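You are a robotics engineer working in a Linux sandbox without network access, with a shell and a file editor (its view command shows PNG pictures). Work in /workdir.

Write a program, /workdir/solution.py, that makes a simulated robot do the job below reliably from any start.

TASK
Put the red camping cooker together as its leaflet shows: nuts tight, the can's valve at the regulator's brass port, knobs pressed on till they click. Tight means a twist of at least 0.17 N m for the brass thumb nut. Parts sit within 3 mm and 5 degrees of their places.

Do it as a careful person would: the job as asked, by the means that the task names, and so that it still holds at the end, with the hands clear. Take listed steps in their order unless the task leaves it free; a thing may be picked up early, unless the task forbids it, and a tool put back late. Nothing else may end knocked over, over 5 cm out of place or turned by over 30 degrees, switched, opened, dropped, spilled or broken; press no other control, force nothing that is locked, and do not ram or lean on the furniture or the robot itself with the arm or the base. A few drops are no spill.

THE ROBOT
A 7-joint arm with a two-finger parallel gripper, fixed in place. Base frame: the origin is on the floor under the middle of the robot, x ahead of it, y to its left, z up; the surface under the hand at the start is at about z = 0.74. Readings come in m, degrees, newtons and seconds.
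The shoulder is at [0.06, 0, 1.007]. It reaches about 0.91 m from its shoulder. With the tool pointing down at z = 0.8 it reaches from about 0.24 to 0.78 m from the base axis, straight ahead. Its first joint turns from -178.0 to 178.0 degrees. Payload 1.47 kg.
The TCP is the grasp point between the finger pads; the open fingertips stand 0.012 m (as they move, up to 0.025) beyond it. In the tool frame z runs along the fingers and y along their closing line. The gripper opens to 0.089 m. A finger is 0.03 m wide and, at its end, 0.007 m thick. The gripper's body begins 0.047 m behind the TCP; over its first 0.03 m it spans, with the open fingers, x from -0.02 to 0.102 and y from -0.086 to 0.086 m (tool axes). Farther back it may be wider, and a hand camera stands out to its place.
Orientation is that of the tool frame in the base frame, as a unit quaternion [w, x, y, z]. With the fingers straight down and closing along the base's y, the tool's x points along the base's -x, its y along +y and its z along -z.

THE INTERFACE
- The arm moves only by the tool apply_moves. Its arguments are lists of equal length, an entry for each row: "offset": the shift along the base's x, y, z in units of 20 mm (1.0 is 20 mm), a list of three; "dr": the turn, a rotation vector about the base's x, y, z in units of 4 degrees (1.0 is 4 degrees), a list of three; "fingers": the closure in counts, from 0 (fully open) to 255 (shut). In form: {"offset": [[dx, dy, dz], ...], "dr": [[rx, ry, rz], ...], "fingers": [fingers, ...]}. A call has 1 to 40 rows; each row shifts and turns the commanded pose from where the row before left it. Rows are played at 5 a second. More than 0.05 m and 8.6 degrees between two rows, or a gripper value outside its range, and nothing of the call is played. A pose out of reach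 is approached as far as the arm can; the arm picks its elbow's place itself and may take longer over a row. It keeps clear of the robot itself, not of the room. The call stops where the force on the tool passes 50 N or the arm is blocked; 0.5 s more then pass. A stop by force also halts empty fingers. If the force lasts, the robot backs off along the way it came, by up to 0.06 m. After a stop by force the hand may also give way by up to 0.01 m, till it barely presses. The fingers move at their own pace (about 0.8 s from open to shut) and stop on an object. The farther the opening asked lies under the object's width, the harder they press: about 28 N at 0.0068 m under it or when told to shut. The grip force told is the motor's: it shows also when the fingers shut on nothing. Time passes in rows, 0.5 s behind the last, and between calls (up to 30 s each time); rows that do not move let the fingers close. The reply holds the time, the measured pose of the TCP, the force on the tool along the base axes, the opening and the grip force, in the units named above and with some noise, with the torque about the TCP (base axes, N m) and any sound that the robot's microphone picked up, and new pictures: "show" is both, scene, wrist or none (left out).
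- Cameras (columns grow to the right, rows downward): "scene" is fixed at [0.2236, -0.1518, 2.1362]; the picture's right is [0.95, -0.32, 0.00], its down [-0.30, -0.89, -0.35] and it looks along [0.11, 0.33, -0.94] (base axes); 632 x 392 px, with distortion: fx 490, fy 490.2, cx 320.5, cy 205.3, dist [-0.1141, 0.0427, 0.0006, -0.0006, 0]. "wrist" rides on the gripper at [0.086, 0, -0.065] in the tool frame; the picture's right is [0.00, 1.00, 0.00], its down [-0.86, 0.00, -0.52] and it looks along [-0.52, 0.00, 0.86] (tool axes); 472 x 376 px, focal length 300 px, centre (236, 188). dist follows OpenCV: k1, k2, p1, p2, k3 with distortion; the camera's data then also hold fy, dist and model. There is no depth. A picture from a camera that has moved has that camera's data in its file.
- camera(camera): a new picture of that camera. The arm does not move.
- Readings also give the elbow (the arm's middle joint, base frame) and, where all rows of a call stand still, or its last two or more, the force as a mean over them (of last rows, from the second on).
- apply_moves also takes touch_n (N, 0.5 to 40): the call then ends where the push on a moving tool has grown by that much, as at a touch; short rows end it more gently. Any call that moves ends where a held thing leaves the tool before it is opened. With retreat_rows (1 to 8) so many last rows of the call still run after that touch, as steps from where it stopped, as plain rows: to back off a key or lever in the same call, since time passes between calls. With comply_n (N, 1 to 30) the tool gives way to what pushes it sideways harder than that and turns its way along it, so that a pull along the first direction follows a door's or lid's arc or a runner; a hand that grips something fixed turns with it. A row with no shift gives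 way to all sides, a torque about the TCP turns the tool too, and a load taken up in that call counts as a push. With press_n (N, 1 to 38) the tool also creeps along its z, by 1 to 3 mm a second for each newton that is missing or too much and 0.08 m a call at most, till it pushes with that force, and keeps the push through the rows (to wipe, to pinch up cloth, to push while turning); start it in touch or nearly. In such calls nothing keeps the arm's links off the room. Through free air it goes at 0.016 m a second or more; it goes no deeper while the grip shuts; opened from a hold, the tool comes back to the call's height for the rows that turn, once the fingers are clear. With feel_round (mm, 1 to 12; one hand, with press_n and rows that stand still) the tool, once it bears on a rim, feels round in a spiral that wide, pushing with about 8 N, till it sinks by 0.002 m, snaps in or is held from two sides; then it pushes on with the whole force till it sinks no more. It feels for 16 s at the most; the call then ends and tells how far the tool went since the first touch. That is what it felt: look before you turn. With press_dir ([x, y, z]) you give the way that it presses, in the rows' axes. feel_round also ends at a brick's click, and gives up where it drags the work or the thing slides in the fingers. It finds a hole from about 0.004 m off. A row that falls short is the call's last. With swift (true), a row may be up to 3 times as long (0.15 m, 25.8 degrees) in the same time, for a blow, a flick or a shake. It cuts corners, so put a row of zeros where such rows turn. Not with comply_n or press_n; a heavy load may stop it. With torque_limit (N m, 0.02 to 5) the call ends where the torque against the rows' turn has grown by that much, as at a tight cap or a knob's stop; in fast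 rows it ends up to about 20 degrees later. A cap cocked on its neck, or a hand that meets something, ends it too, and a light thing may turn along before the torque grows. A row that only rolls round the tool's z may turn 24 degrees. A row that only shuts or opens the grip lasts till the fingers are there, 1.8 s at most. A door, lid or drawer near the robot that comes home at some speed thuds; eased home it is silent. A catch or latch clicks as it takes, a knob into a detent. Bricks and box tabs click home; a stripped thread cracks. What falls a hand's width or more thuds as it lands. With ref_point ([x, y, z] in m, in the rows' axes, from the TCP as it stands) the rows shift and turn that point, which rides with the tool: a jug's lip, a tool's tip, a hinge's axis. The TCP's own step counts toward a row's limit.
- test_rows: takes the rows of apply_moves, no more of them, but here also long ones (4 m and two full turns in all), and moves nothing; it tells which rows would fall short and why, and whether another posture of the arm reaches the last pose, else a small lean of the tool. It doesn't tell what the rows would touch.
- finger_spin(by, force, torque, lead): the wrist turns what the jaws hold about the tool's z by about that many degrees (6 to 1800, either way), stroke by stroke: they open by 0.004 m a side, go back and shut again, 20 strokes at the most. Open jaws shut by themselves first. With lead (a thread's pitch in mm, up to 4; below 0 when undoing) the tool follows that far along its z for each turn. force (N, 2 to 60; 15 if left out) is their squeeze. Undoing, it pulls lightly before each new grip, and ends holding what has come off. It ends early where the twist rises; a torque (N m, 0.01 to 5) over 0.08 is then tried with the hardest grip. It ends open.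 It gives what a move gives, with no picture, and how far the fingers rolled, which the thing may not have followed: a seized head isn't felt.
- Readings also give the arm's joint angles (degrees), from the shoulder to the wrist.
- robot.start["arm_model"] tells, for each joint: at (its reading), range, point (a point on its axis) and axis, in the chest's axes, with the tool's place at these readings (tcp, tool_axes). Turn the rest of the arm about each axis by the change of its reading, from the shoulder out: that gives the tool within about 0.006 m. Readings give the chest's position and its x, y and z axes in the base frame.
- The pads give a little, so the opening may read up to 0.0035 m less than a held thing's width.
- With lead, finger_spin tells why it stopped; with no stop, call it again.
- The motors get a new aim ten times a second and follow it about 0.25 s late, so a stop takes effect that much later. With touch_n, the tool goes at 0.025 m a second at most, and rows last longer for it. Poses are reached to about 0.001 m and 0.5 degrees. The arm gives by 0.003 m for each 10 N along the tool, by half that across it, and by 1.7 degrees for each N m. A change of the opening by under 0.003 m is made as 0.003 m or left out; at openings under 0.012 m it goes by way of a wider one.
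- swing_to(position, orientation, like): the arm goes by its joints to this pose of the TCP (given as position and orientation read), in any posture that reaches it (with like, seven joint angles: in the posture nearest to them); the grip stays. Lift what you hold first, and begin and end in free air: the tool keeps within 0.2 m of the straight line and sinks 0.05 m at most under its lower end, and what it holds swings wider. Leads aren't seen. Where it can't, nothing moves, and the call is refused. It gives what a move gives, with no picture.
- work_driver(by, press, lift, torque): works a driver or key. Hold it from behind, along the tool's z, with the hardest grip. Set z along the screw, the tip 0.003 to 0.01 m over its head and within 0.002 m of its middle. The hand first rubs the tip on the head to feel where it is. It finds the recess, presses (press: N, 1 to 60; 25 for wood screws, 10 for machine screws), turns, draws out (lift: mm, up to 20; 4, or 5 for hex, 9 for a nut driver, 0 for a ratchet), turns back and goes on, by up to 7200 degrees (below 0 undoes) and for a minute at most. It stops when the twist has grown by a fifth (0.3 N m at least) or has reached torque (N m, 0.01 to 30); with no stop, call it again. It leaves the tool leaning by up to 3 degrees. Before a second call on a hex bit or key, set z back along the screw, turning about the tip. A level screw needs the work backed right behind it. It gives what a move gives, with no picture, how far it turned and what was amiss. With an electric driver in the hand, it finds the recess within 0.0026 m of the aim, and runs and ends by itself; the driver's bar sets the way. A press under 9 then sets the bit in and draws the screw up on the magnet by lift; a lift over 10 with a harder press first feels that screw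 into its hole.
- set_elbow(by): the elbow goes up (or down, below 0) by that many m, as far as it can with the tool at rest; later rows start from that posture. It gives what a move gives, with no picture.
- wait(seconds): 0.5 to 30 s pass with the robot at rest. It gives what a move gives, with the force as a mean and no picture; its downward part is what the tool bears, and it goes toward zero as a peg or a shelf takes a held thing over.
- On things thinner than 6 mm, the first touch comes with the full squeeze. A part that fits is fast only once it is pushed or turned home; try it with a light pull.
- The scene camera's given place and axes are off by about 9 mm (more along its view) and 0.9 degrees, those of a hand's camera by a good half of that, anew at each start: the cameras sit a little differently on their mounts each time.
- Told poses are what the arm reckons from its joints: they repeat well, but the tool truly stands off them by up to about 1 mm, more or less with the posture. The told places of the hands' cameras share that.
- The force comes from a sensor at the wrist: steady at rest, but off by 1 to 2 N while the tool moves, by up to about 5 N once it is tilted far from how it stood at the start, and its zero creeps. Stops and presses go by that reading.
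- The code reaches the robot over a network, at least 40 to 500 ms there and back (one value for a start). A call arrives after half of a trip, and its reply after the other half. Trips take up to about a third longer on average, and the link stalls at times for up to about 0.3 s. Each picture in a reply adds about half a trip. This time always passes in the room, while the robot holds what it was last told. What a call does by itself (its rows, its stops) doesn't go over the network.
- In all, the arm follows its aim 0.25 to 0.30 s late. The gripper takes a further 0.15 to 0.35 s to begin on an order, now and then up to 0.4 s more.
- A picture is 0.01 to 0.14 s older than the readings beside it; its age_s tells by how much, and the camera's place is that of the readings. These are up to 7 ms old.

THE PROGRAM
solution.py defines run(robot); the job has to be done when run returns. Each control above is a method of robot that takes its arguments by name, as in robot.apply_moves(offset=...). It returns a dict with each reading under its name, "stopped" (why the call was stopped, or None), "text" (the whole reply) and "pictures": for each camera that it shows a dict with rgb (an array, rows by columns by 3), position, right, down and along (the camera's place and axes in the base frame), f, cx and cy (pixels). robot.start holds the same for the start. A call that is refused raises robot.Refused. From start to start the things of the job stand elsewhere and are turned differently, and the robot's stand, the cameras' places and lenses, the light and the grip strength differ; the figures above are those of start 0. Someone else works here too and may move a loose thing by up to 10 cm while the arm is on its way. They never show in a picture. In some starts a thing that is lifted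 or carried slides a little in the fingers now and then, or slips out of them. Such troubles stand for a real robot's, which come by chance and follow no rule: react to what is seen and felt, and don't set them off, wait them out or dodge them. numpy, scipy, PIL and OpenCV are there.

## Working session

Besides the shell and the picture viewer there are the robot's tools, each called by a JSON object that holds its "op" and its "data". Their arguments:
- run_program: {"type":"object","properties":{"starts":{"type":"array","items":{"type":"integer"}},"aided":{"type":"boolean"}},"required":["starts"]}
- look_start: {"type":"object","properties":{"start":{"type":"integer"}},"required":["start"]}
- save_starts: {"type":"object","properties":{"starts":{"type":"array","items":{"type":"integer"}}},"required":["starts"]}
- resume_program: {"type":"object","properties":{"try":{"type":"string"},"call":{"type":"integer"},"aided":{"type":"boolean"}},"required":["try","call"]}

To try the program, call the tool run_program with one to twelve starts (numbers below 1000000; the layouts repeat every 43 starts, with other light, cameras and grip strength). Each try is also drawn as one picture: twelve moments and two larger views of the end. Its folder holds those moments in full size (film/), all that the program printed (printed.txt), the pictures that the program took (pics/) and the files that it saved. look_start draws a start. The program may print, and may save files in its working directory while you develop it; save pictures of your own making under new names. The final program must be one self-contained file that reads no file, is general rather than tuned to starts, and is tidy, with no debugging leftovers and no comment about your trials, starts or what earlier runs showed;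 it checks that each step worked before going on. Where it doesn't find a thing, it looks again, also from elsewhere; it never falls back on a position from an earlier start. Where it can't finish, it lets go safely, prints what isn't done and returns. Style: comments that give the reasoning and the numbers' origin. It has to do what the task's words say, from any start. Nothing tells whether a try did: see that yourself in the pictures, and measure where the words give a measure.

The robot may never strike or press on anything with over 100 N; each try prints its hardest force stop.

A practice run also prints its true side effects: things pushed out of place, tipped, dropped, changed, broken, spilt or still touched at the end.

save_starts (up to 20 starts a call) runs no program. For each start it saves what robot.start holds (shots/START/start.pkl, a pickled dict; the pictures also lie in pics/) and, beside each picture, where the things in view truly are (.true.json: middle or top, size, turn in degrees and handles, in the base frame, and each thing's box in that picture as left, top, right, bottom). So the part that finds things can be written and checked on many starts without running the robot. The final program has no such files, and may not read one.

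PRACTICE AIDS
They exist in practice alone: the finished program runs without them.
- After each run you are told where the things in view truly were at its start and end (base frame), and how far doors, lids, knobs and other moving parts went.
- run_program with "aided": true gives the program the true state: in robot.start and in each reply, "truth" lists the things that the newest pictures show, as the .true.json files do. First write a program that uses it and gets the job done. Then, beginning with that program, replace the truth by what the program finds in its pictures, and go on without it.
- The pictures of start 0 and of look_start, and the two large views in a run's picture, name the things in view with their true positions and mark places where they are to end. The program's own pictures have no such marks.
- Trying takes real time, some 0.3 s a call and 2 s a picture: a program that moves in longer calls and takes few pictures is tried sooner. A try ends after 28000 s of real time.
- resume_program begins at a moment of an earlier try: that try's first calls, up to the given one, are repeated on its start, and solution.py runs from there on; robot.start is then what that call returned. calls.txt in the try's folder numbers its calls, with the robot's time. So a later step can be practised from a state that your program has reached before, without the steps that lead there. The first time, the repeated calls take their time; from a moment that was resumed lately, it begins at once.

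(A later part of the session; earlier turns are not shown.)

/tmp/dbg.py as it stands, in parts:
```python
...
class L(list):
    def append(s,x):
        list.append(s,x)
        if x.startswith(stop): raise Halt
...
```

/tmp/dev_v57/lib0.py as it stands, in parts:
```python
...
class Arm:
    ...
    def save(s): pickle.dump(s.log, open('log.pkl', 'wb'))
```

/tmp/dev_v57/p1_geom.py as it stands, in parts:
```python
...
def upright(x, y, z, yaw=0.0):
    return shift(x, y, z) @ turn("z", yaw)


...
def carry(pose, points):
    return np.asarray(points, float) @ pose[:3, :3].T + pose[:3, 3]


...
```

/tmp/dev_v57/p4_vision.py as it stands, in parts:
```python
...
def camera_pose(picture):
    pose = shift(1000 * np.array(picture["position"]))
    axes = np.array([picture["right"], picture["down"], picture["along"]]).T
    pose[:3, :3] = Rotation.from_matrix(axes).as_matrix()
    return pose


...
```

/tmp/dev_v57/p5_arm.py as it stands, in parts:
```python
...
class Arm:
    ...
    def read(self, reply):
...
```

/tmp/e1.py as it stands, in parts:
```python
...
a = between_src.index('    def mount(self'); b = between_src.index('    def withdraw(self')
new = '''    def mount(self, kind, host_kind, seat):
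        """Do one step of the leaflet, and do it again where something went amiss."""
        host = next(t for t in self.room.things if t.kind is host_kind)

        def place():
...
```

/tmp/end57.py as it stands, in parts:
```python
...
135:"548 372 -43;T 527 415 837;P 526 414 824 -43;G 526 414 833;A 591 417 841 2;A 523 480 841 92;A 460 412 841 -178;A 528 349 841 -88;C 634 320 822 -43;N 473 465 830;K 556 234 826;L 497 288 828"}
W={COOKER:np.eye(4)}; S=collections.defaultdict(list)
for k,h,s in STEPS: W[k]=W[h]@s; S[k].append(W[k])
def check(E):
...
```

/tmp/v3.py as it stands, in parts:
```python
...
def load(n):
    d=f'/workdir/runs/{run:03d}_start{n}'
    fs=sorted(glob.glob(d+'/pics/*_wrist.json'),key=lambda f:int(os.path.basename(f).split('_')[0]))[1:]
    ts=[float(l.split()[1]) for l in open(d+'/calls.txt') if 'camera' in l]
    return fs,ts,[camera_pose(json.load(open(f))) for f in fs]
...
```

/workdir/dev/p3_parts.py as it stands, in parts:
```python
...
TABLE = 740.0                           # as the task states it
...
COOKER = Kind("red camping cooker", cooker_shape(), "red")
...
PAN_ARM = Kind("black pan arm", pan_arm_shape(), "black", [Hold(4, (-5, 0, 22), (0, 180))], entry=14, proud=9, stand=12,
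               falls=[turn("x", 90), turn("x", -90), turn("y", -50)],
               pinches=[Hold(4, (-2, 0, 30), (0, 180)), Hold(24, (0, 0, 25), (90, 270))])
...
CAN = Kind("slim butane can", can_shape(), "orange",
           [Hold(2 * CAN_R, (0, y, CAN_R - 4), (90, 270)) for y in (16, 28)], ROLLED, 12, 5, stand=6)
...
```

```bash
cd /workdir; cat dev/p5_arm.py
```

```text
# ---------------------------------------------------------------- the hand and the arm

OPEN = 88.8
DOWN = turn("x", 180)
MOUNT = shift(86, 0, -65) @ turn("y", -31.11) @ turn("z", 90)    # the hand camera as it is stated
# Narrower than the joints' ranges: with its elbow stretched to under 50 degrees the arm is so
# near its reach that it misses poses by centimetres, and behind it stands its own mast.
LOWEST = np.array([-170, -32, -170, 50, -165, -85, -168])
HIGHEST = np.array([170, 110, 170, 175, 165, 165, 168])


class Trouble(Exception):
    """A step did not work out."""


class NoWay(Trouble):
    """A pose is out of reach or the way to it is blocked."""


class Stuck(Trouble):
    """A step did not work out, and doing it again would not help."""


def tip_depth(gap):
    """How far the fingertips stand beyond the TCP: they swing on links 55 mm long."""
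    return float(np.sqrt(55 ** 2 - (gap / 2 - 8.9) ** 2) - 30)


@cache
def hand_boxes(gap):
    """Boxes (low corner, high corner) round the hand, in the tool frame."""
    g, t = gap / 2, tip_depth(gap)
    finger = [((-16, g, t - 45), (16, g + 6.5, t)),             # pad
              ((-14, g, t - 45), (14, g + 12, t - 16)),         # rib
              ((-17, g, t - 62), (17, g + 24, t - 39)),         # knuckle
              ((-20, g, -90), (20, g + 42, t - 58))]            # links
    other = [((x0, -y1, z0), (x1, -y0, z1)) for (x0, y0, z0), (x1, y1, z1) in finger]
    body = [((-20, -g, -80), (20, g, -47)), ((-54, -62, -150), (54, 62, -78)),
            ((66, -22, -90), (104, 22, -47)), ((30, -12, -150), (90, 12, -80))]
    return np.array(finger + other + body, float)


@cache
def finger_shape(gap):
    """The fingers as they hide things from the hand camera, with a rim of 1 mm for their blur."""
    s = Shape()
    for (x0, y0, z0), (x1, y1, z1) in hand_boxes(gap)[[0, 1, 2, 4, 5, 6]]:
        s.block(x0 - 1, x1 + 1, y0 - 0.5, y1 + 0.5, z0, z1 + 1, edges="")
    return s


class Arm:
    """The robot's controls in mm and 4x4 poses, and its kinematics."""

    def __init__(self, robot):
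        self.robot = robot
        model, chest = robot.start["arm_model"], np.array(robot.start["chest position"])
        self.rest = np.array(model["at"])
        self.pivots = 1000 * (np.array(model["point"]) + chest)
        self.axes = np.array(model["axis"]) / np.linalg.norm(model["axis"], axis=1, keepdims=True)
        self.rest_tool = shift(1000 * (np.array(model["tcp"]) + chest))
        self.rest_tool[:3, :3] = Rotation.from_matrix(np.array(model["tool_axes"]).T).as_matrix()
        self.mount = MOUNT
        self.opening = OPEN
        self.clicked = False
        self.read(robot.start)

    def forward(self, joints):
        """Tool poses, joint pivots and joint axes for rows of joint angles."""
        turns = self.axes * np.radians(joints - self.rest)[..., None]
        turns = Rotation.from_rotvec(turns.reshape(-1, 3)).as_matrix().reshape(-1, 7, 3, 3)
        link = np.tile(np.eye(4), (len(joints), 1, 1))
        step, pivots, axes = link.copy(), [], []
        for i in range(7):
            pivots.append(link[:, :3, :3] @ self.pivots[i] + link[:, :3, 3])
            axes.append(link[:, :3, :3] @ self.axes[i])
            step[:, :3, :3], step[:, :3, 3] = turns[:, i], self.pivots[i] - turns[:, i] @ self.pivots[i]
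            link = link @ step
        return link @ self.rest_tool, np.stack(pivots, 1), np.stack(axes, 1)

    def solve(self, poses, swivel=0.0):
        """Elbow-up joint angles for tool poses, with the third joint held at swivel.

        Also gives the degrees left to the nearest joint limit, below 0 where out of reach.
        """
        poses, free = np.asarray(poses), [0, 1, 3, 4, 5, 6]
        wrist = poses[:, :3, 3] - 250 * poses[:, :3, 2] - self.pivots[0]
        joints = np.tile([0, 10, swivel, 100, 0, 80, 0.0], (len(poses), 1))
        joints[:, 0] = np.degrees(np.arctan2(wrist[:, 1], wrist[:, 0])) - 0.8 * swivel
        joints[:, 6] = joints[:, 0] - np.degrees(np.arctan2(poses[:, 0, 1], -poses[:, 1, 1]))
        for _ in range(16):
            tool, pivots, axes = self.forward(joints)
            twist = Rotation.from_matrix(poses[:, :3, :3] @ tool[:, :3, :3].transpose(0, 2, 1)).as_rotvec()
            error = np.c_[poses[:, :3, 3] - tool[:, :3, 3], 300 * twist]
            rows = np.concatenate([np.cross(axes, tool[:, None, :3, 3] - pivots), 300 * axes], 2)[:, free]
            step = np.degrees(np.linalg.solve(rows @ rows.transpose(0, 2, 1) + 100 * np.eye(6),
                                              rows @ error[..., None])[..., 0])
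            joints[:, free] += step * np.minimum(1, 25 / (np.abs(step).max(1, keepdims=True) + 1e-9))
        joints = wrap(joints)
        margin = np.minimum(joints - LOWEST, HIGHEST - joints).min(1)
        return joints, np.where(np.linalg.norm(error, axis=1) < 0.5, margin, -99.0)

    def read(self, reply):
        self.reply = reply
        self.tool = shift(1000 * np.array(reply["position"]))
        self.tool[:3, :3] = Rotation.from_quat(np.roll(reply["orientation"], -1)).as_matrix()
        self.joints = np.array(reply["joint angles"], float)
        self.gap = 1000 * reply["finger_gap"]
        self.force = np.array(reply.get("mean force", reply["wrist_force"]), float)
        self.clicked |= "snap" in str(reply.get("heard"))
        note("heard", reply.get("heard"))
        return reply["stopped"]

    def move(self, goal=None, step=25.0, still=0, **options):
        """Go straight to the goal in rows of at most step mm; tells why it stopped, if it did."""
        goal = self.tool if goal is None else goal
        way = goal[:3, 3] - self.tool[:3, 3]
        twist = Rotation.from_matrix(goal[:3, :3] @ self.tool[:3, :3].T).as_rotvec(degrees=True)
        n = int(min(40 - still, max(1, np.ceil(np.linalg.norm(way) / step), np.ceil(np.linalg.norm(twist) / 6))))
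        closure = round(float(np.clip(255 * (1 - self.opening / OPEN), 0, 255)))
        return self.read(self.robot.apply_moves(
            offset=[(way / n / 20).tolist()] * n + [[0, 0, 0]] * still,
            dr=[(twist / n / 4).tolist()] * n + [[0, 0, 0]] * still,
            fingers=[closure] * (n + still), **options))

    def swing(self, joints, splits=3):
        """Go by the joints.  A swing that strays or sinks too far for the robot is made in two halves."""
        pose = self.forward(joints[None])[0][0]
        try:
            stopped = self.read(self.robot.swing_to(
                position=(pose[:3, 3] / 1000).tolist(), like=joints.tolist(),
                orientation=np.roll(Rotation.from_matrix(pose[:3, :3]).as_quat(), 1).tolist()))
        except self.robot.Refused as refusal:
            note("refused", splits, self.joints, joints)
            if not splits:
                raise NoWay(f"the arm refused a swing: {refusal}") from refusal
            self.swing((self.joints + joints) / 2, splits - 1)
            self.swing(joints, splits - 1)
        else:
            if stopped:
                raise Trouble(f"a swing was stopped: {stopped}")

    def fingers(self, opening):
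        self.opening = opening
        self.move(still=2)

    def look(self):
        """A view from the hand camera.  Its stated axes are finer than the tool's quaternion."""
        picture = self.robot.camera(camera="wrist")["pictures"]["wrist"]
        tool = self.tool.copy()
        tool[:3, :3] = camera_pose(picture)[:3, :3] @ MOUNT[:3, :3].T
        return View(picture, tool @ self.mount, tool, self.gap)
```

```bash
cd /workdir; cat dev/p9_work.py
```

```text
# ---------------------------------------------------------------- the work

TOUCH = 6.0                 # N; well over the force reading's error in motion, too little to shift a grip
TRIES = 8                   # for each step


class Fitter(Scout):
    """Takes the parts and fits them."""

    def __init__(self, robot):
        super().__init__(robot)
        self.pick, self.origin = None, None     # the latest Grip, and where its thing stood

    def holding(self):
        """Whether the opening is still the held thing's width; the pads give by up to 3.5 mm."""
        return -min(4, 0.6 * self.pick.width) < self.arm.gap - self.pick.width < 3

    def follow(self, view):
        """See how the held thing has moved in the fingers.  A pan arm, seen edge-on, does not show it."""
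        thing, kind = self.held, self.held.kind
        thing.pose = view.tool @ self.grip
        if not self.holding():
            raise Trouble(f"the {kind.name} is no longer in the fingers")
        note("arm in hand", self, view)
        if kind is PAN_ARM:
            return
        # Any part may slide down.  Big ones also swing about the pads, and big round ones twist between them.
        pads = view.tool @ shift(0, 0, tip_depth(self.pick.width) - 6)
        swing, twist = 8 * (kind.shape.radius > 40), 8 * (kind in (GUARD, DRIP_PLATE))
        poses = [raised(pads @ turn("z", a) @ turn("y", b) @ inverse(pads) @ thing.pose, rise)
                 for a in span(twist, 1) for b in span(swing, 2) for rise in span(14, 1)]
        spread = np.array([0.7, 0.4, 0.7, 2 * (kind is GUARD), swing / 8, twist / 4])
        pose, _ = fit([view], kind.shape, best_of([view], kind.shape, poses), spread, (), pads, (5, 4, 3, 2, 1.5, 1.5))
        note("held", thing, pose, _, [view], ())
        self.grip = inverse(view.tool) @ pose

    def take(self, thing, pick, least):
        """Look, go down round the thing, look again, close and lift; least is the share of edges to be found."""
        arm, kind, views = self.arm, thing.kind, []
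        self.pick = pick
        arm.fingers(wide(pick.width))
        middle, hover = carry(thing.pose, kind.middle), raised(thing.pose @ pick.hand, HOVER)
        if kind is PAN_ARM:
            # From the grip it is seen edge-on, which leaves its place along its length open.
            views = self.close_up(middle, heading(thing.pose[:3, 1]) + np.array([0, 180]))
        elif self.room.masked(middle, (hover @ arm.mount)[:3, 3]):
            views = self.close_up(middle, heading(middle - self.cooker.pose[:3, 3]) + np.array([0, 60, -60]))
        self.travel(hover, pick.swivel)
        thing.lost = True
        views.append(arm.look())
        if self.refit(thing, views, 6, level(2, 2, 0.5)) < least:
            raise Trouble(f"the {kind.name} is not where it was")
        for height in (HOVER - 12, 6, 0):
            goal = thing.pose @ pick.hand
            if arm.move(raised(goal, height), step=5 if height else 1.5, still=1, touch_n=TOUCH):
                note("met", arm.tool[2, 3] - goal[2, 3])
                if arm.tool[2, 3] > goal[2, 3] + 2:
                    raise Trouble(f"the fingers met something on the way down to the {kind.name}")
                arm.move(raised(arm.tool, 0.7))     # they have only touched the table
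        views.append(arm.look())
        if self.in_sight(thing, views[-1]) and self.refit(thing, views[-1:], 0, level(0.3, 0.3)) < 0.3:
            raise Trouble(f"the {kind.name} has moved away")
        self.refit(thing, views, 0, level(1, 1, 0.7))
        arm.fingers(max(0, pick.width - 9))         # 7 mm under the width gives the full 28 N
        if not self.holding():
            raise Trouble(f"the fingers did not close on the {kind.name}")
        # The jaws centre the thing and square its faces; only the plate's round collar keeps its turn.
        off = unscrew(inverse(arm.tool) @ thing.pose @ pick.hand) * (kind is not GUARD, 0, 1, 0, 1, kind is DRIP_PLATE)
        self.held, self.grip, self.origin = thing, screw(off) @ inverse(pick.hand), thing.pose
        thing.lost = False
        note("grip", self)
        # No part weighs near 12 N, so a greater pull means that it is caught.
        if arm.move(raised(arm.tool, HOVER), step=5, touch_n=12):
            note("lift", arm.reply["stopped"])
            self.let_go()
            thing.lost = True
            raise Trouble(f"the {kind.name} did not come up")

    def bring(self, place, put, on_cooker):
        """Bring the held thing just over place(), which moves as the cooker is refitted; gives the tool's goal."""
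        arm, kind = self.arm, self.held.kind
        same = min(kind.alike, key=lambda s: np.abs(s @ inverse(self.grip) - put.hand)[:3, :3].sum())

        def goal():
            return place() @ same @ inverse(self.grip)

        self.travel(raised(goal(), kind.entry + 28), put.swivel)
        for height in (10, 3):
            view = arm.look()
            self.follow(view)
            if on_cooker:
                self.refit_cooker([view])
            if arm.move(raised(goal(), kind.entry + height), step=5, still=1, touch_n=TOUCH):
                note("early", arm.tool[2, 3] - goal()[2, 3], arm.reply["stopped"])
                break
        return goal()

    def proud(self, goal):
        """How far the held thing is still over its place."""
        if not self.holding():
            raise Trouble(f"the {self.held.kind.name} is no longer in the fingers")
        return self.arm.tool[2, 3] - goal[2, 3]

    def lower(self, goal, short=-3):
        """Go down till the held thing touches, or is only short mm over its place."""
        self.arm.move(raised(goal, short), step=1.2, touch_n=TOUCH)
        note("lowered", self.arm.tool[:3, 3] - goal[:3, 3], self.arm.force, (self.arm.reply["stopped"] or "")[:60])
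        return self.proud(goal)

    def push(self, goal, **feeling):
        """Push the held thing down lightly."""
        self.arm.move(still=4, press_n=10, press_dir=[0, 0, -1], **feeling)
        note("felt" if feeling else "pushed", self.arm.tool[:3, 3] - goal[:3, 3], self.arm.force, self.arm.reply["stopped"])
        return self.proud(goal)

    def let_go(self):
        thing, arm = self.held, self.arm
        thing.pose, self.held = arm.tool @ self.grip, None
        arm.fingers(max(arm.gap, loose(self.pick.width)))
        if lean_of(arm.tool) > 25:                  # slanted fingers may stand under an overhang
            arm.move(arm.tool @ shift(0, 0, -12), step=4)
        arm.move(raised(arm.tool, HOVER), step=8, still=1)

    def set_down(self, spot, put):
        thing = self.held
        self.lower(self.bring(lambda: spot, put, False))
        self.let_go()
        thing.pose = spot

    def fetch(self, kind, seat, least):
        """Get a part of this kind into the hand, held as its seat needs it; gives the Grip to put it with."""
        for _ in range(6):
            thing = self.seek(kind)
            pick, put, spot = self.room.way(thing, seat)
            note("way", kind.name, round(lean_of(thing.pose @ pick.hand)), round(lean_of(put.hand)), pick.cost, put.cost, spot is not None)
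            thing.tried += [pick.hand, put.hand]
            fallen = thing.pose[2, 2] < 0.9
            self.take(thing, pick, least)
            if spot is None:
                return put
            self.set_down(spot, put)
            thing.lost = fallen             # it may have rolled or toppled, or have lain the other way round
        raise Trouble(f"the {kind.name} cannot be held as its place needs it")

    def screw_down(self):
        """Turn the nut down its stud, some 7 turns of 1 mm, till the twist is well over the 0.17 N m asked for.

        With one turn to a call the strokes keep to the middle of the wrist's range.  More would
        drive the wrist to its limit, and the elbow ever farther aside.  The jaws open first, so
        that no pull is left on the wrist: the spin would keep it up and draw the nut off.
        """
        arm = self.arm
        arm.fingers(loose(self.pick.width))
        for _ in range(14):
            stopped = arm.read(self.robot.finger_spin(by=360, force=15, torque=0.25, lead=1.0))
            note("spin", arm.tool[2, 3], stopped, arm.reply.get("heard"), arm.reply.get("fingers rolled"), arm.joints[[2, 6]])
            if stopped and "torque" in stopped:
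                return True
            if abs(arm.joints[2]) > 45:
                arm.read(self.robot.set_elbow(by=0.2))
        return False

    def press_home(self, knob):
        """Press on the knob with the shut fingertips, harder and harder, till it clicks.

        Pushed by its sides it would slide through the pads.  Push fits take up to 35 N.  Of
        leaning fingers the low corner goes on its middle, or they would cock it on its stem.
        """
        arm = self.arm
        top = carry(knob.pose, (0, 0, knob.kind.shape.points[:, 2].max()))
        arm.fingers(0)
        corner = np.clip(-160 * arm.tool[2, 0], -14, 14)
        goal = shift(top - carry(arm.tool, (corner, 0, tip_depth(0)))) @ arm.tool
        arm.move(raised(goal, 8), step=8, still=1, touch_n=TOUCH)
        arm.move(goal, step=1.2, touch_n=TOUCH)
        note("on knob", arm.tool[:3, 3] - goal[:3, 3], arm.force, (arm.reply["stopped"] or "")[:20])
        for force in (*range(8, 39, 3), 38, 38):
            if not arm.clicked:
                # The arm bends outward as it presses, by some 0.5 mm for each newton that it then drags sideways.
                arm.move(shift(0.4 * arm.force * (1, 1, 0)) @ arm.tool, still=5, press_n=force, press_dir=[0, 0, -1])
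                note("press", force, arm.tool[:3, 3] - goal[:3, 3], arm.force, arm.reply["stopped"], arm.reply.get("heard"))
        arm.move(raised(goal, 25), step=8)
        arm.fingers(loose(self.pick.width))

    def fit_in(self, place, put):
        """Put the held part in its place, let go only once it is in, and make it fast if it is to be."""
        arm, thing, kind = self.arm, self.held, self.held.kind
        arm.clicked = False
        # The guard slides its last 5 mm by itself; any lower, the finger inside it would meet the burner top.
        lower = partial(self.lower, short=5) if kind is GUARD else self.lower
        for _ in range(3):
            goal = self.bring(place, put, True)
            # A snug part only needs a push; feeling round with it would drag the cooker along.
            if any(way(goal) < kind.proud for way in (lower, self.push, partial(self.push, feel_round=3))):
                break
            arm.move(raised(goal, kind.entry + 20), step=8)
        else:
            raise Trouble(f"the {kind.name} does not go into its place")
        # A nut that has been turned or a knob that has clicked would lift the cooker if it were taken again.
        thing.mounted = kind is NUT
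        tight = kind is not NUT or self.screw_down()
        self.let_go()
        thing.pose = place()
        if not tight:
            raise Trouble(f"a {kind.name} does not get tight")
        if kind in KNOBS:
            if not arm.clicked:
                self.press_home(thing)
            if not arm.clicked:
                raise Trouble(f"the {kind.name} does not click")
            thing.mounted = True

    def check(self, thing, place):
        """See the part at its place, from two sides, and from more while there is doubt.

        The limits leave a margin to the task's 3 mm and 5 degrees for the error of the fit.
        """
        kind, views = thing.kind, [self.arm.look()]
        side = heading(views[0].pose[:3, 3] - thing.pose[:3, 3])
        for sides in ((90, -90), (-90, 180), (45, 135, -45, -135)):
            views += self.close_up(carry(place(), kind.middle), [side + s for s in sides])
            thing.pose = place()
            self.refit_cooker(views, thing)
            thing.pose = place()
            found = self.refit(thing, views, 3, np.full(6, 1.5))
            off = shift(-kind.middle) @ inverse(place()) @ thing.pose @ shift(kind.middle)
            note("sits", kind.name, unscrew(off), found)
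            if found > 0.48 and np.linalg.norm(off[:3, 3]) < 2.4 and lean_of(off) < 4:
                thing.mounted = True
                return
        thing.lost = self.inspect(thing) < 0.35 if kind is PAN_ARM else found <= 0.48
        raise Trouble(f"the {kind.name} does not sit right")

    def free_hand(self):
        """After a mishap: lift the hand clear, and put what it still holds back where it came from."""
        arm, thing = self.arm, self.held
        arm.move(still=3)                           # empty fingers take a moment to close
        if thing and not self.holding():
            thing.pose, thing.lost, self.held = arm.tool @ self.grip, True, None
            note("DROPPED", self, thing)
        if not self.held:
            arm.fingers(loose(arm.gap))
        if arm.tool[2, 3] < TABLE + 170:
            arm.move(raised(arm.tool, HOVER), step=8, still=1)
        if self.held:
            self.set_down(self.origin, self.pick)

    def mount(self, kind, host_kind, seat):
        """Do one step of the leaflet, and do it again where something went amiss."""
        host, thing = next(t for t in self.room.things if t.kind is host_kind), None

        def place():
            return host.pose @ seat

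        for attempt in range(TRIES):
            try:
                if attempt:
                    self.free_hand()
                if self.cooker.lost:
                    self.refind_cooker()
                put = self.fetch(kind, place(), max(0.38, 0.52 - 0.07 * attempt))
                thing = self.held
                self.fit_in(place, put)
                self.check(thing, place)
                return
            except Trouble as trouble:
                note("TROUBLE", trouble)
                if isinstance(trouble, Stuck) or (thing and thing.mounted) or attempt == TRIES - 1:
                    raise

    def withdraw(self):
        """Leave the hand empty and clear.  What cannot be put back is lowered onto whatever is under it."""
        arm = self.arm
        try:
            self.free_hand()
        except Trouble:
            if self.held:
                arm.move(raised(arm.tool, TABLE - arm.tool[2, 3]), step=5, touch_n=TOUCH)
                self.let_go()
        self.travel(arm.forward(folded(arm.joints[0], arm.joints[6])[None])[0][0])


def run(robot):
    fitter, done = Fitter(robot), 0
    note("job", fitter)
    try:
        fitter.survey()
        for step in STEPS:
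            fitter.mount(*step)
            done += 1
        print("The cooker is put together.")
    except (Trouble, robot.Refused) as trouble:
        print(f"Stopped because {trouble}. Not done:", ", ".join(kind.name for kind, _, _ in STEPS[done:]))
    try:
        fitter.withdraw()
    except (Trouble, robot.Refused) as trouble:
        print(f"The hand could not be drawn back: {trouble}")
    note("end")
```

```bash
cd /workdir; grep -n -i -B1 -A14 "guard" dev/p3_parts.py | sed -n 1,150p; cat > /tmp/v4.py <<'EOF'
import sys,glob,os,numpy as np
from PIL import Image, ImageDraw
d=sys.argv[1];lo,hi=int(sys.argv[2]),int(sys.argv[3]);step=int(sys.argv[4]) if len(sys.argv)>4 else 1
fs=sorted(glob.glob(d+'/pics/*_wrist.png'),key=lambda f:int(os.path.basename(f).split('_')[0]))[1:]
ts=[float(l.split()[1]) for l in open(d+'/calls.txt') if 'camera' in l]
tiles=[]
for f,t in [(f,t) for f,t in zip(fs,ts) if lo<=t<=hi][::step][:24]:
    im=Image.open(f).convert('RGB').resize((320,255));ImageDraw.Draw(im).text((3,3),f'{os.path.basename(f)[:3]} t={t:.0f}',fill=(255,0,255));tiles.append(np.array(im))
while len(tiles)%6: tiles.append(0*tiles[0])
Image.fromarray(np.vstack([np.hstack(tiles[i:i+6]) for i in range(0,len(tiles),6)])).save('/workdir/v/a.png')
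EOF
python3 /tmp/v4.py runs/058_start137 700 740
```

```text
97-
98:def guard_shape():
99-    s = Shape(3.0)
100-    s.drum(46, 0, 28)
101-    s.drum(43, 0, 28, sign=-1)
102-    return s
103-
104-
105-def pan_arm_shape():
106-    """The frame is under the foot; the nose points along -x."""
107-    s = Shape(1.2)
108-    s.block(-12, 12, -2, 2, 0, 40, edges="")
109-    s.block(-43, 8, -2, 2, 37, 44, edges="")
110-    s.block(-27, -12, -2, 2, 33.5, 37, edges="")
111-    profile = [(-12, 0), (12, 0), (12, 40), (8, 44), (-43, 44), (-43, 37), (-12, 30)]
112-    for y in (-2, 2):
--
244-BURNER_TOP = round_part("black burner top", burner_top_shape(), "black", 56, 4, 11, 7)
245:# The guard is wider than the jaws open, so it is taken by its wall; the flat inner finger
246-# bridges the wall's curve by 2.7 mm.
247:GUARD = Kind("wind guard ring", guard_shape(), "grey", [Hold(5.7, (0, 43.1, 17), (0, 180))], ROUND, 12, 7)
248-# A pan arm falls flat or onto its nose.  Flat, it is pinched across its foot, between socket and nose.
249-PAN_ARM = Kind("black pan arm", pan_arm_shape(), "black", [Hold(4, (-5, 0, 22), (0, 180))], entry=14, proud=9, stand=12,
250-               falls=[turn("x", 90), turn("x", -90), turn("y", -50)],
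251-               pinches=[Hold(4, (-2, 0, 30), (0, 180)), Hold(24, (0, 0, 25), (90, 270))])
252-# Fallen onto its port, the regulator lies level or with its foot on the table.
253-REGULATOR = Kind("gas regulator", regulator_shape(), "grey",
254-                 [Hold(36, (0, 0, 34), (90, 270)), Hold(30, (0, 2, 25), (0, 180))], entry=6,
255-                 falls=[turn("x", 90), turn("x", -90), turn("x", -80), turn("y", 90), turn("y", -90)],
256-                 pinches=[Hold(36, (0, 0, 32), (90, 270)), Hold(30, (0, 2, 32), (0, 180))])
257-CAN = Kind("slim butane can", can_shape(), "orange",
258-           [Hold(2 * CAN_R, (0, y, CAN_R - 4), (90, 270)) for y in (16, 28)], ROLLED, 12, 5, stand=6)
259-COVER = Kind("red bay cover", cover_shape(), "red", [Hold(13.5, (0, 0, 12.5), (90, 270))], HALF_TURN, 8)
260-ORANGE = round_part("orange spark button", knob_shape(11, 17), "orange", 22, 5, 11, 10, 5)
261-BLUE = round_part("blue lock knob", knob_shape(13.2, 24), "blue", 26.4, 6, 14, 10, 5)
--
276-         (BURNER_TOP, COOKER, shift(*JET, 89.5)),
277:         (GUARD, DRIP_PLATE, shift(0, 0, PLATE)),
278-         *[(PAN_ARM, DRIP_PLATE, turn("z", a) @ shift(SOCKET_R, 0, PLATE)) for a in DIAGONALS],
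279-         (REGULATOR, COOKER, shift(BAY_X, POCKET_Y, POCKET_FLOOR)),
280-         (CAN, COOKER, shift(BAY_X, POCKET_Y + PORT_Y + 3 + CAN_HALF, POCKET_FLOOR + PORT_Z - CAN_R)),
281-         (COVER, COOKER, shift(BAY_X, BAY_Y, DECK - 8)),
282-         *[(knob, COOKER, shift(STEM_X[knob.name], STEM_Y, DECK)) for knob in KNOBS]]
283-
284-
285-@dataclass(eq=False)
286-class Thing:
287-    kind: Kind
288-    pose: np.ndarray
289-    mounted: bool = False
290-    lost: bool = False          # it is no longer known to be at its pose
291-    tried: list = field(default_factory=list)       # poses of the hand on it so far; a retry prefers others
```

View /workdir/v/a.png

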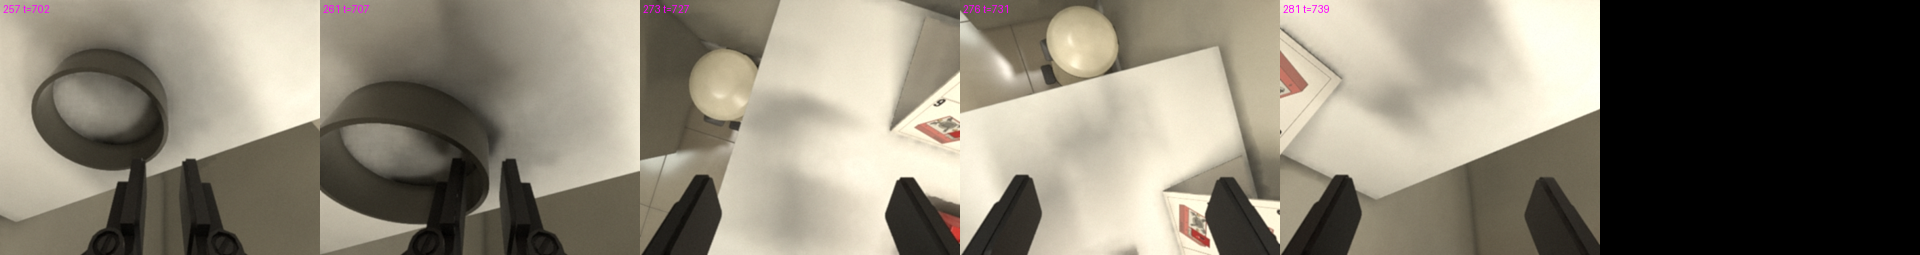

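```bash
cd /workdir; python3 - <<'EOF'
s=open('/tmp/end57.py').read()
a=s.index('E={124');b=s.index('W={COOKER')
E='''E={136:"527 305 -46;B 508 349 797;T 509 349 837;P 507 350 824 -46;G 506 351 833;A 573 349 841 0;A 508 415 841 89;A 442 351 841 179;C 612 248 822 -46;N 457 402 830;K 528 167 826;O 389 310 825;L 472 224 828",
138:"563 320 48;B 521 297 797;T 521 298 837;P 522 298 824 -132;G 523 298 833;A 519 362 841 93;A 457 294 841 -177;A 526 233 841 -87;A 587 301 841 3;C 615 407 822 -132;N 472 243 830;N 569 352 830;K 702 331 826;O 569 181 825;L 648 271 828",
139:"490 0 -3;B 446 20 797;F 446 20 826;T 446 20 837;P 445 20 824 177;G 445 19 833;A 493 63 841 42;A 402 68 841 132;A 397 -24 841 -138;A 489 -29 841 -48;C 590 15 822 -3;N 373 23 830;N 519 16 830;K 585 -101 826;O 386 -91 825;L 506 -97 828",
140:"460 365 -45;B 440 410 797;T 441 409 837;P 441 409 824 -45;G 441 409 833;A 506 410 841 0;A 441 475 841 91;A 375 409 841 -180;C 544 310 822 -44;N 492 357 830;N 388 461 830;K 462 227 826;O 321 368 825;L 406 283 828",
141:"551 26 -93;P 571 71 824 -93;G 570 72 833;A 615 23 841 -48;A 522 27 841 -138;C 567 -74 822 -93;N 567 -2 830;K 451 -69 826;O 460 131 825;L 454 11 828",
142:"524 -101 -90;P 541 -57 824 -90;A 495 -103 841 -135;C 544 -200 822 -89;K 428 -202 826;L 428 -122 828",
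143:"541 377 -43;T 521 419 837;P 520 420 824 -43;G 519 420 833;A 585 423 841 2;A 517 485 841 92;A 454 418 841 -178;A 523 354 841 -88;C 628 324 822 -43;N 573 370 830;N 465 469 830;K 549 238 826;O 402 373 825;L 490 292 828",
144:"499 -175 -91;P 518 -131 824 -91;A 471 -175 841 -136;C 518 -275 822 -91;N 516 -203 830;K 401 -272 826;L 403 -192 828",
145:"502 400 -49;B 485 445 797;T 486 445 837;P 485 445 824 -49;G 485 445 833;A 551 440 841 -4;A 490 510 841 86;A 421 450 841 176;A 481 380 841 -94;C 583 339 822 -49;N 437 500 830;N 533 390 830;K 495 261 826;O 364 412 825;L 443 322 828",
146:"528 291 -39;B 504 332 797;T 504 333 837;P 504 333 824 -39;G 504 332 833;A 569 339 841 6;A 498 398 841 96;A 439 326 841 -175;A 511 268 841 -84;C 619 244 822 -39;N 447 378 830;N 561 286 830;K 545 153 826;O 390 279 825;L 483 204 828",
147:"400 433 -143;B 445 447 797;F 445 447 826;T 446 447 837;P 446 446 824 -143;G 447 446 833;A 437 382 841 -99;A 511 437 841 -8;A 456 511 841 82;A 382 455 841 171;C 333 358 822 37;N 387 403 830;N 504 490 830;K 262 450 826;O 422 570 825;L 326 498 828"}
'''
open('/tmp/end58.py','w').write(s[:a]+E+s[b:])
EOF
python3 /tmp/end58.py
cat > /tmp/v5.py <<'EOF'
exec(open('/tmp/end58.py').read().split('check(E)\n')[0].rsplit('def check',1)[0])
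from PIL import Image, ImageDraw
run=58
tiles=[]
for n,t in E.items():
    x,y,yaw=map(float,t.split(';')[0].split());C=upright(x,y,TABLE,yaw)
    d=f'/workdir/runs/{run:03d}_start{n}'
    fs=sorted(glob.glob(d+'/pics/*_wrist.json'),key=lambda f:int(os.path.basename(f).split('_')[0]))[1:]
    ts=[float(l.split()[1]) for l in open(d+'/calls.txt') if 'camera' in l]
    P=[camera_pose(json.load(open(f))) for f in fs]
    def aimed(i,target):
        d=target-P[i][:3,3];return np.linalg.norm(np.cross(d,P[i][:3,2]))<4 and 190<np.linalg.norm(d)<270
    for kind in (CAN,PAN_ARM):
        target=carry(C@S[kind][-1],kind.middle)
        i=[i for i in range(len(P)) if aimed(i,target)][-1]
        im=Image.open(fs[i][:-4]+'png').convert('RGB').resize((320,255));ImageDraw.Draw(im).text((3,3),f'{n} {kind.name}',fill=(255,255,0));tiles.append(np.array(im))
    print(n,len(fs),'searches at',[round(ts[i]) for i in range(15,len(P)) if abs(P[i][2,3]-1070)<4])
while len(tiles)%6: tiles.append(0*tiles[0])
Image.fromarray(np.vstack([np.hstack(tiles[i:i+6]) for i in range(0,len(tiles),6)])).save('/workdir/v/b.png')
EOF
python3 /tmp/v5.py; grep -n -A62 "def route" dev/p6_room.py
```

```text
136 12 parts listed; worst offset 2.6 mm (G), worst turn 0.9 deg
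138 14 parts listed; worst offset 2.6 mm (G), worst turn 0.4 deg
139 15 parts listed; worst offset 1.3 mm (P), worst turn 0.2 deg
140 13 parts listed; worst offset 1.7 mm (A), worst turn 1.1 deg
141 9 parts listed; worst offset 1.9 mm (G), worst turn 0.2 deg
142 5 parts listed; worst offset 1.6 mm (C), worst turn 0.6 deg
143 13 parts listed; worst offset 2.2 mm (T), worst turn 0.5 deg
144 6 parts listed; worst offset 1.5 mm (C), worst turn 0.5 deg
145 14 parts listed; worst offset 1.6 mm (A), worst turn 0.1 deg
146 14 parts listed; worst offset 1.7 mm (A), worst turn 1.0 deg
147 15 parts listed; worst offset 1.6 mm (F), worst turn 0.9 deg
136 212 searches at [203, 286, 367, 919, 1556, 1648, 1793]
138 125 searches at []
139 120 searches at []
140 122 searches at []
141 121 searches at []
142 128 searches at [182]
143 121 searches at []
144 120 searches at []
145 199 searches at [157, 1189, 1268, 1344, 1418, 1484, 1572, 1649]
146 129 searches at [1142]
147 133 searches at [121]
264:    def route(self, goal, swivel, held=None, load=None):
265-        """Joint angles to swing through on the way to the goal: up, across as low as is clear, and down.
266-
267-        The least height, 75 mm, passes over any loose part, also one that has been moved unseen.
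268-        """
269-        arm, cloud, corners = self.arm, self.cloud(held), hull(self.arm.gap, load)
270-        room = partial(self.clearance, gap=arm.gap, cloud=cloud, load=load)
271-
272-        def clear(stops, need):
273-            return all(room(q) > need for a, b in zip(stops, stops[1:]) for q in steps(a, b, (2, 2, 3, 3, 6, 6, 12)))
274-
275-        def pruned(stops):
276-            if len(stops) < 3 or clear([stops[0], stops[-1]], min(AMPLE, *map(room, stops)) - 1):
277-                return [stops[0], stops[-1]]
278-            return pruned(stops[:len(stops) // 2 + 1]) + pruned(stops[len(stops) // 2:])
279-
280-        joints, margin = arm.solve([goal], swivel)
281-        if margin[0] < -5 or room(joints[0]) < 0:
282-            raise NoWay("a pose is out of reach or there is no room at it")
283-        climbs = [self.climb(q, room, corners) for q in (arm.joints, joints[0])]
284-        for need, drawn_in, height in itertools.product((AMPLE - 2, 6), (False, True), (75, 110, 150, 220, 300)):
285-            up, down = ([q for _, q in way[:1 + sum(h < height for h, _ in way)]] for way in climbs)
286-            across = [folded(q[0] + 0.8 * q[2], q[6]) for q in (up[-1], down[-1]) if drawn_in]
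287-            if clear([up[-1], *across, down[-1]], need):
288-                stops = pruned(up) + across + pruned(down)[::-1]
289-                # A swing may stray only 0.2 m from the straight line, so wide ones are split.
290-                return [q for a, b in zip(stops, stops[1:]) if np.abs(b - a).max() > 1
291-                        for q in steps(a, b, (55,) + (360,) * 6)]
292-        raise NoWay("there is no clear way for the arm")
```

View /workdir/v/b.png

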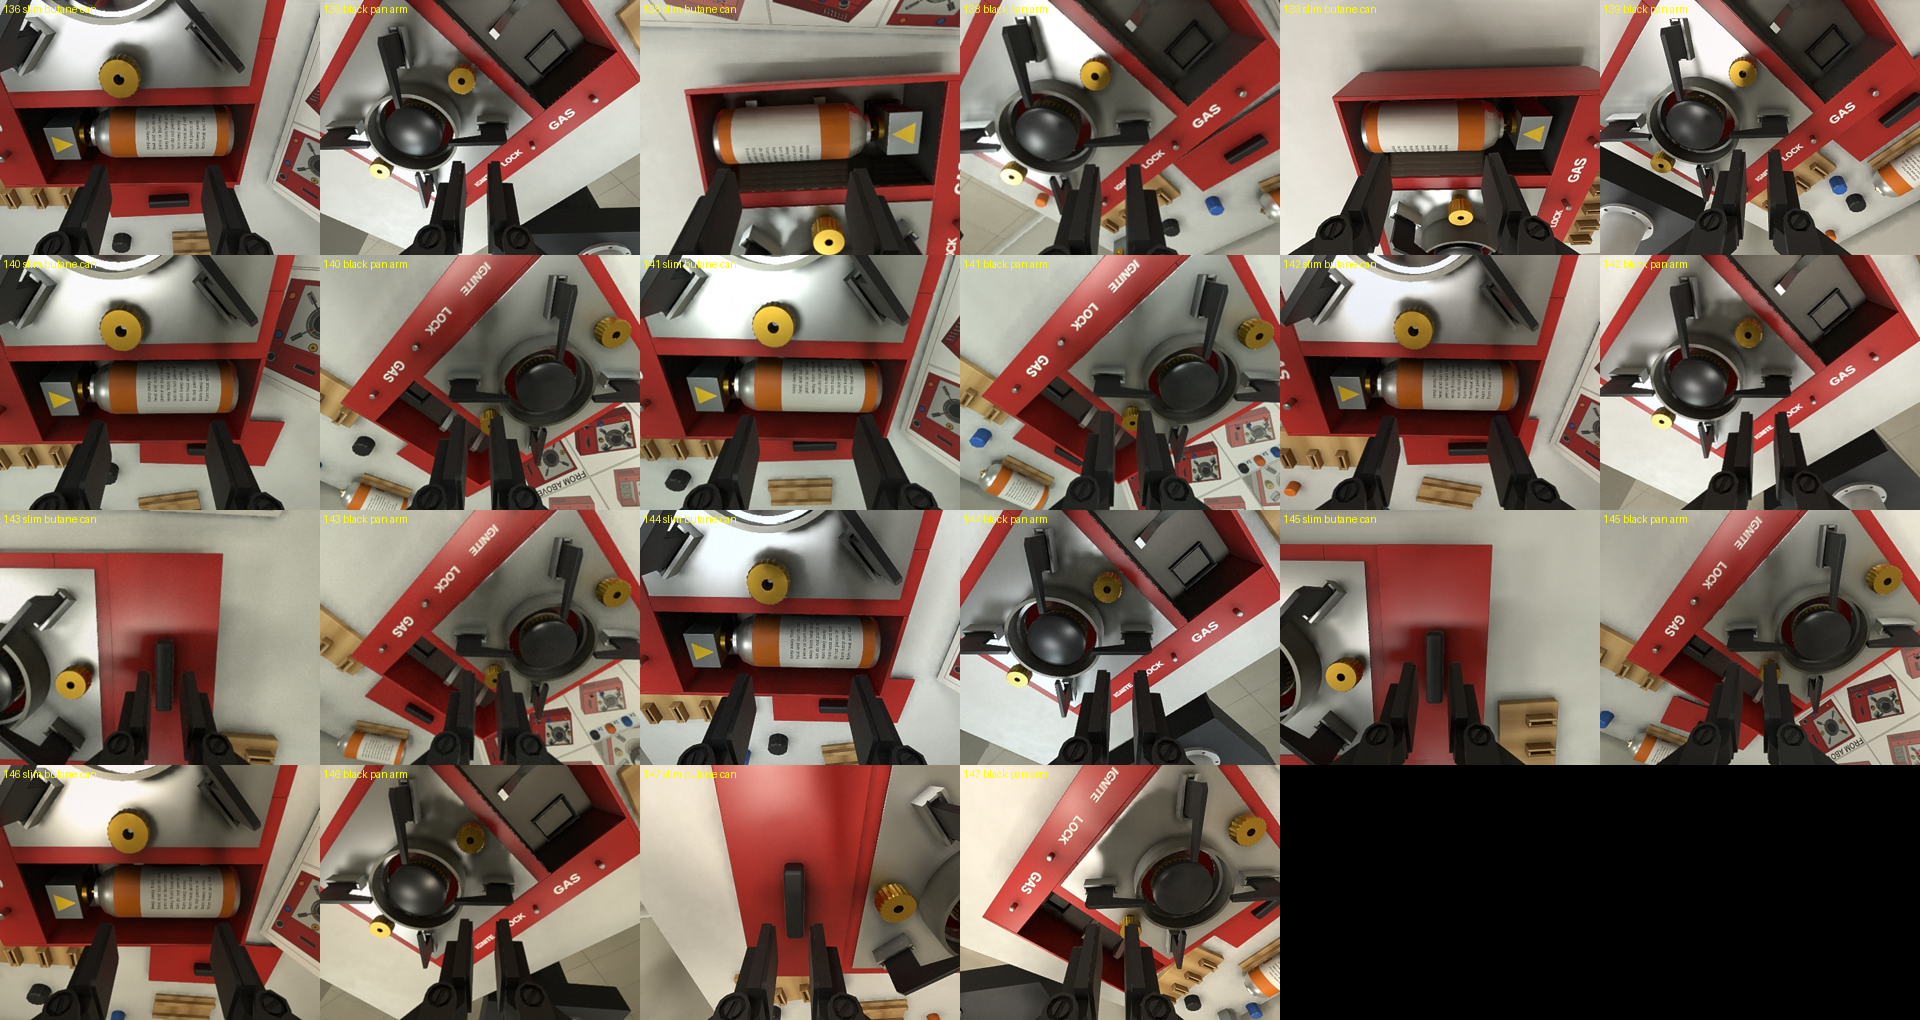

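```bash
cd /workdir; cat > /tmp/v6.py <<'EOF'
exec(open('/tmp/end58.py').read().split('check(E)\n')[0].rsplit('def check',1)[0])
from PIL import Image, ImageDraw
run=58;tiles=[]
def tile(f,txt):
    im=Image.open(f[:-4]+'png').convert('RGB').resize((240,191));ImageDraw.Draw(im).text((3,3),txt,fill=(255,0,255));tiles.append(np.array(im))
def load(n):
    d=f'/workdir/runs/{run:03d}_start{n}'
    fs=sorted(glob.glob(d+'/pics/*_wrist.json'),key=lambda f:int(os.path.basename(f).split('_')[0]))[1:]
    ts=[float(l.split()[1]) for l in open(d+'/calls.txt') if 'camera' in l]
    return fs,ts,[camera_pose(json.load(open(f))) for f in fs]
for n in (143,145,147):
    fs,ts,P=load(n)
    x,y,yaw=map(float,E[n].split(';')[0].split());C=upright(x,y,TABLE,yaw)
    target=carry(C@S[CAN][-1],CAN.middle)
    I=[i for i in range(len(P)) if np.linalg.norm(np.cross(target-P[i][:3,3],P[i][:3,2]))<4 and abs(np.linalg.norm(target-P[i][:3,3])-200)<3]
    print(n,I);tile(fs[I[0]],f'{n} can t={ts[I[0]]:.0f}')
tiles.append(0*tiles[0])
for n,T in ((136,[203,286,367,919,1556,1648,1793]),(142,[182]),(145,[157,1189,1268,1344,1418,1484,1572,1649]),(146,[1142]),(147,[121])):
    fs,ts,P=load(n)
    calls=[l.split() for l in open(f'/workdir/runs/{run:03d}_start{n}/calls.txt')]
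    for t0 in T:
        i0=int(np.argmin(np.abs(np.array(ts)-t0)))
        print(n,t0,''.join(c[3][0] for c in calls if ts[i0-1]<float(c[1])<ts[i0]))
        for i in (i0-1,i0,i0+1): tile(fs[i],f'{n} t={ts[i]:.0f}')
        if len(tiles)%4: tile(fs[i0+3],f'{n} t={ts[i0+3]:.0f}')
while len(tiles)%8: tiles.append(0*tiles[0])
rows=[np.hstack(tiles[i:i+8]) for i in range(0,len(tiles),8)]
Image.fromarray(np.vstack(rows[:5])).save('/workdir/v/a.png');Image.fromarray(np.vstack(rows[5:])).save('/workdir/v/b.png')
EOF
python3 /tmp/v6.py
```

```text
143 [96, 101]
145 [101, 106]
147 [108, 113]
136 203 aaaaaaaasa
136 286 aaaaassa
136 367 aaaaaassa
136 919 aaaaaaaasa
136 1556 aassaaas
136 1648 aaaaassa
136 1793 aaaaaassa
142 182 aaaas
145 157 aaaaaaaas
145 1189 aassaaaas
145 1268 aaaaassa
145 1344 aaaaassa
145 1418 aaaaassa
145 1484 aaaaaaaasa
145 1572 aaaaass
145 1649 aaaaaass
146 1142 aaaasa
147 121 aaaasa
```

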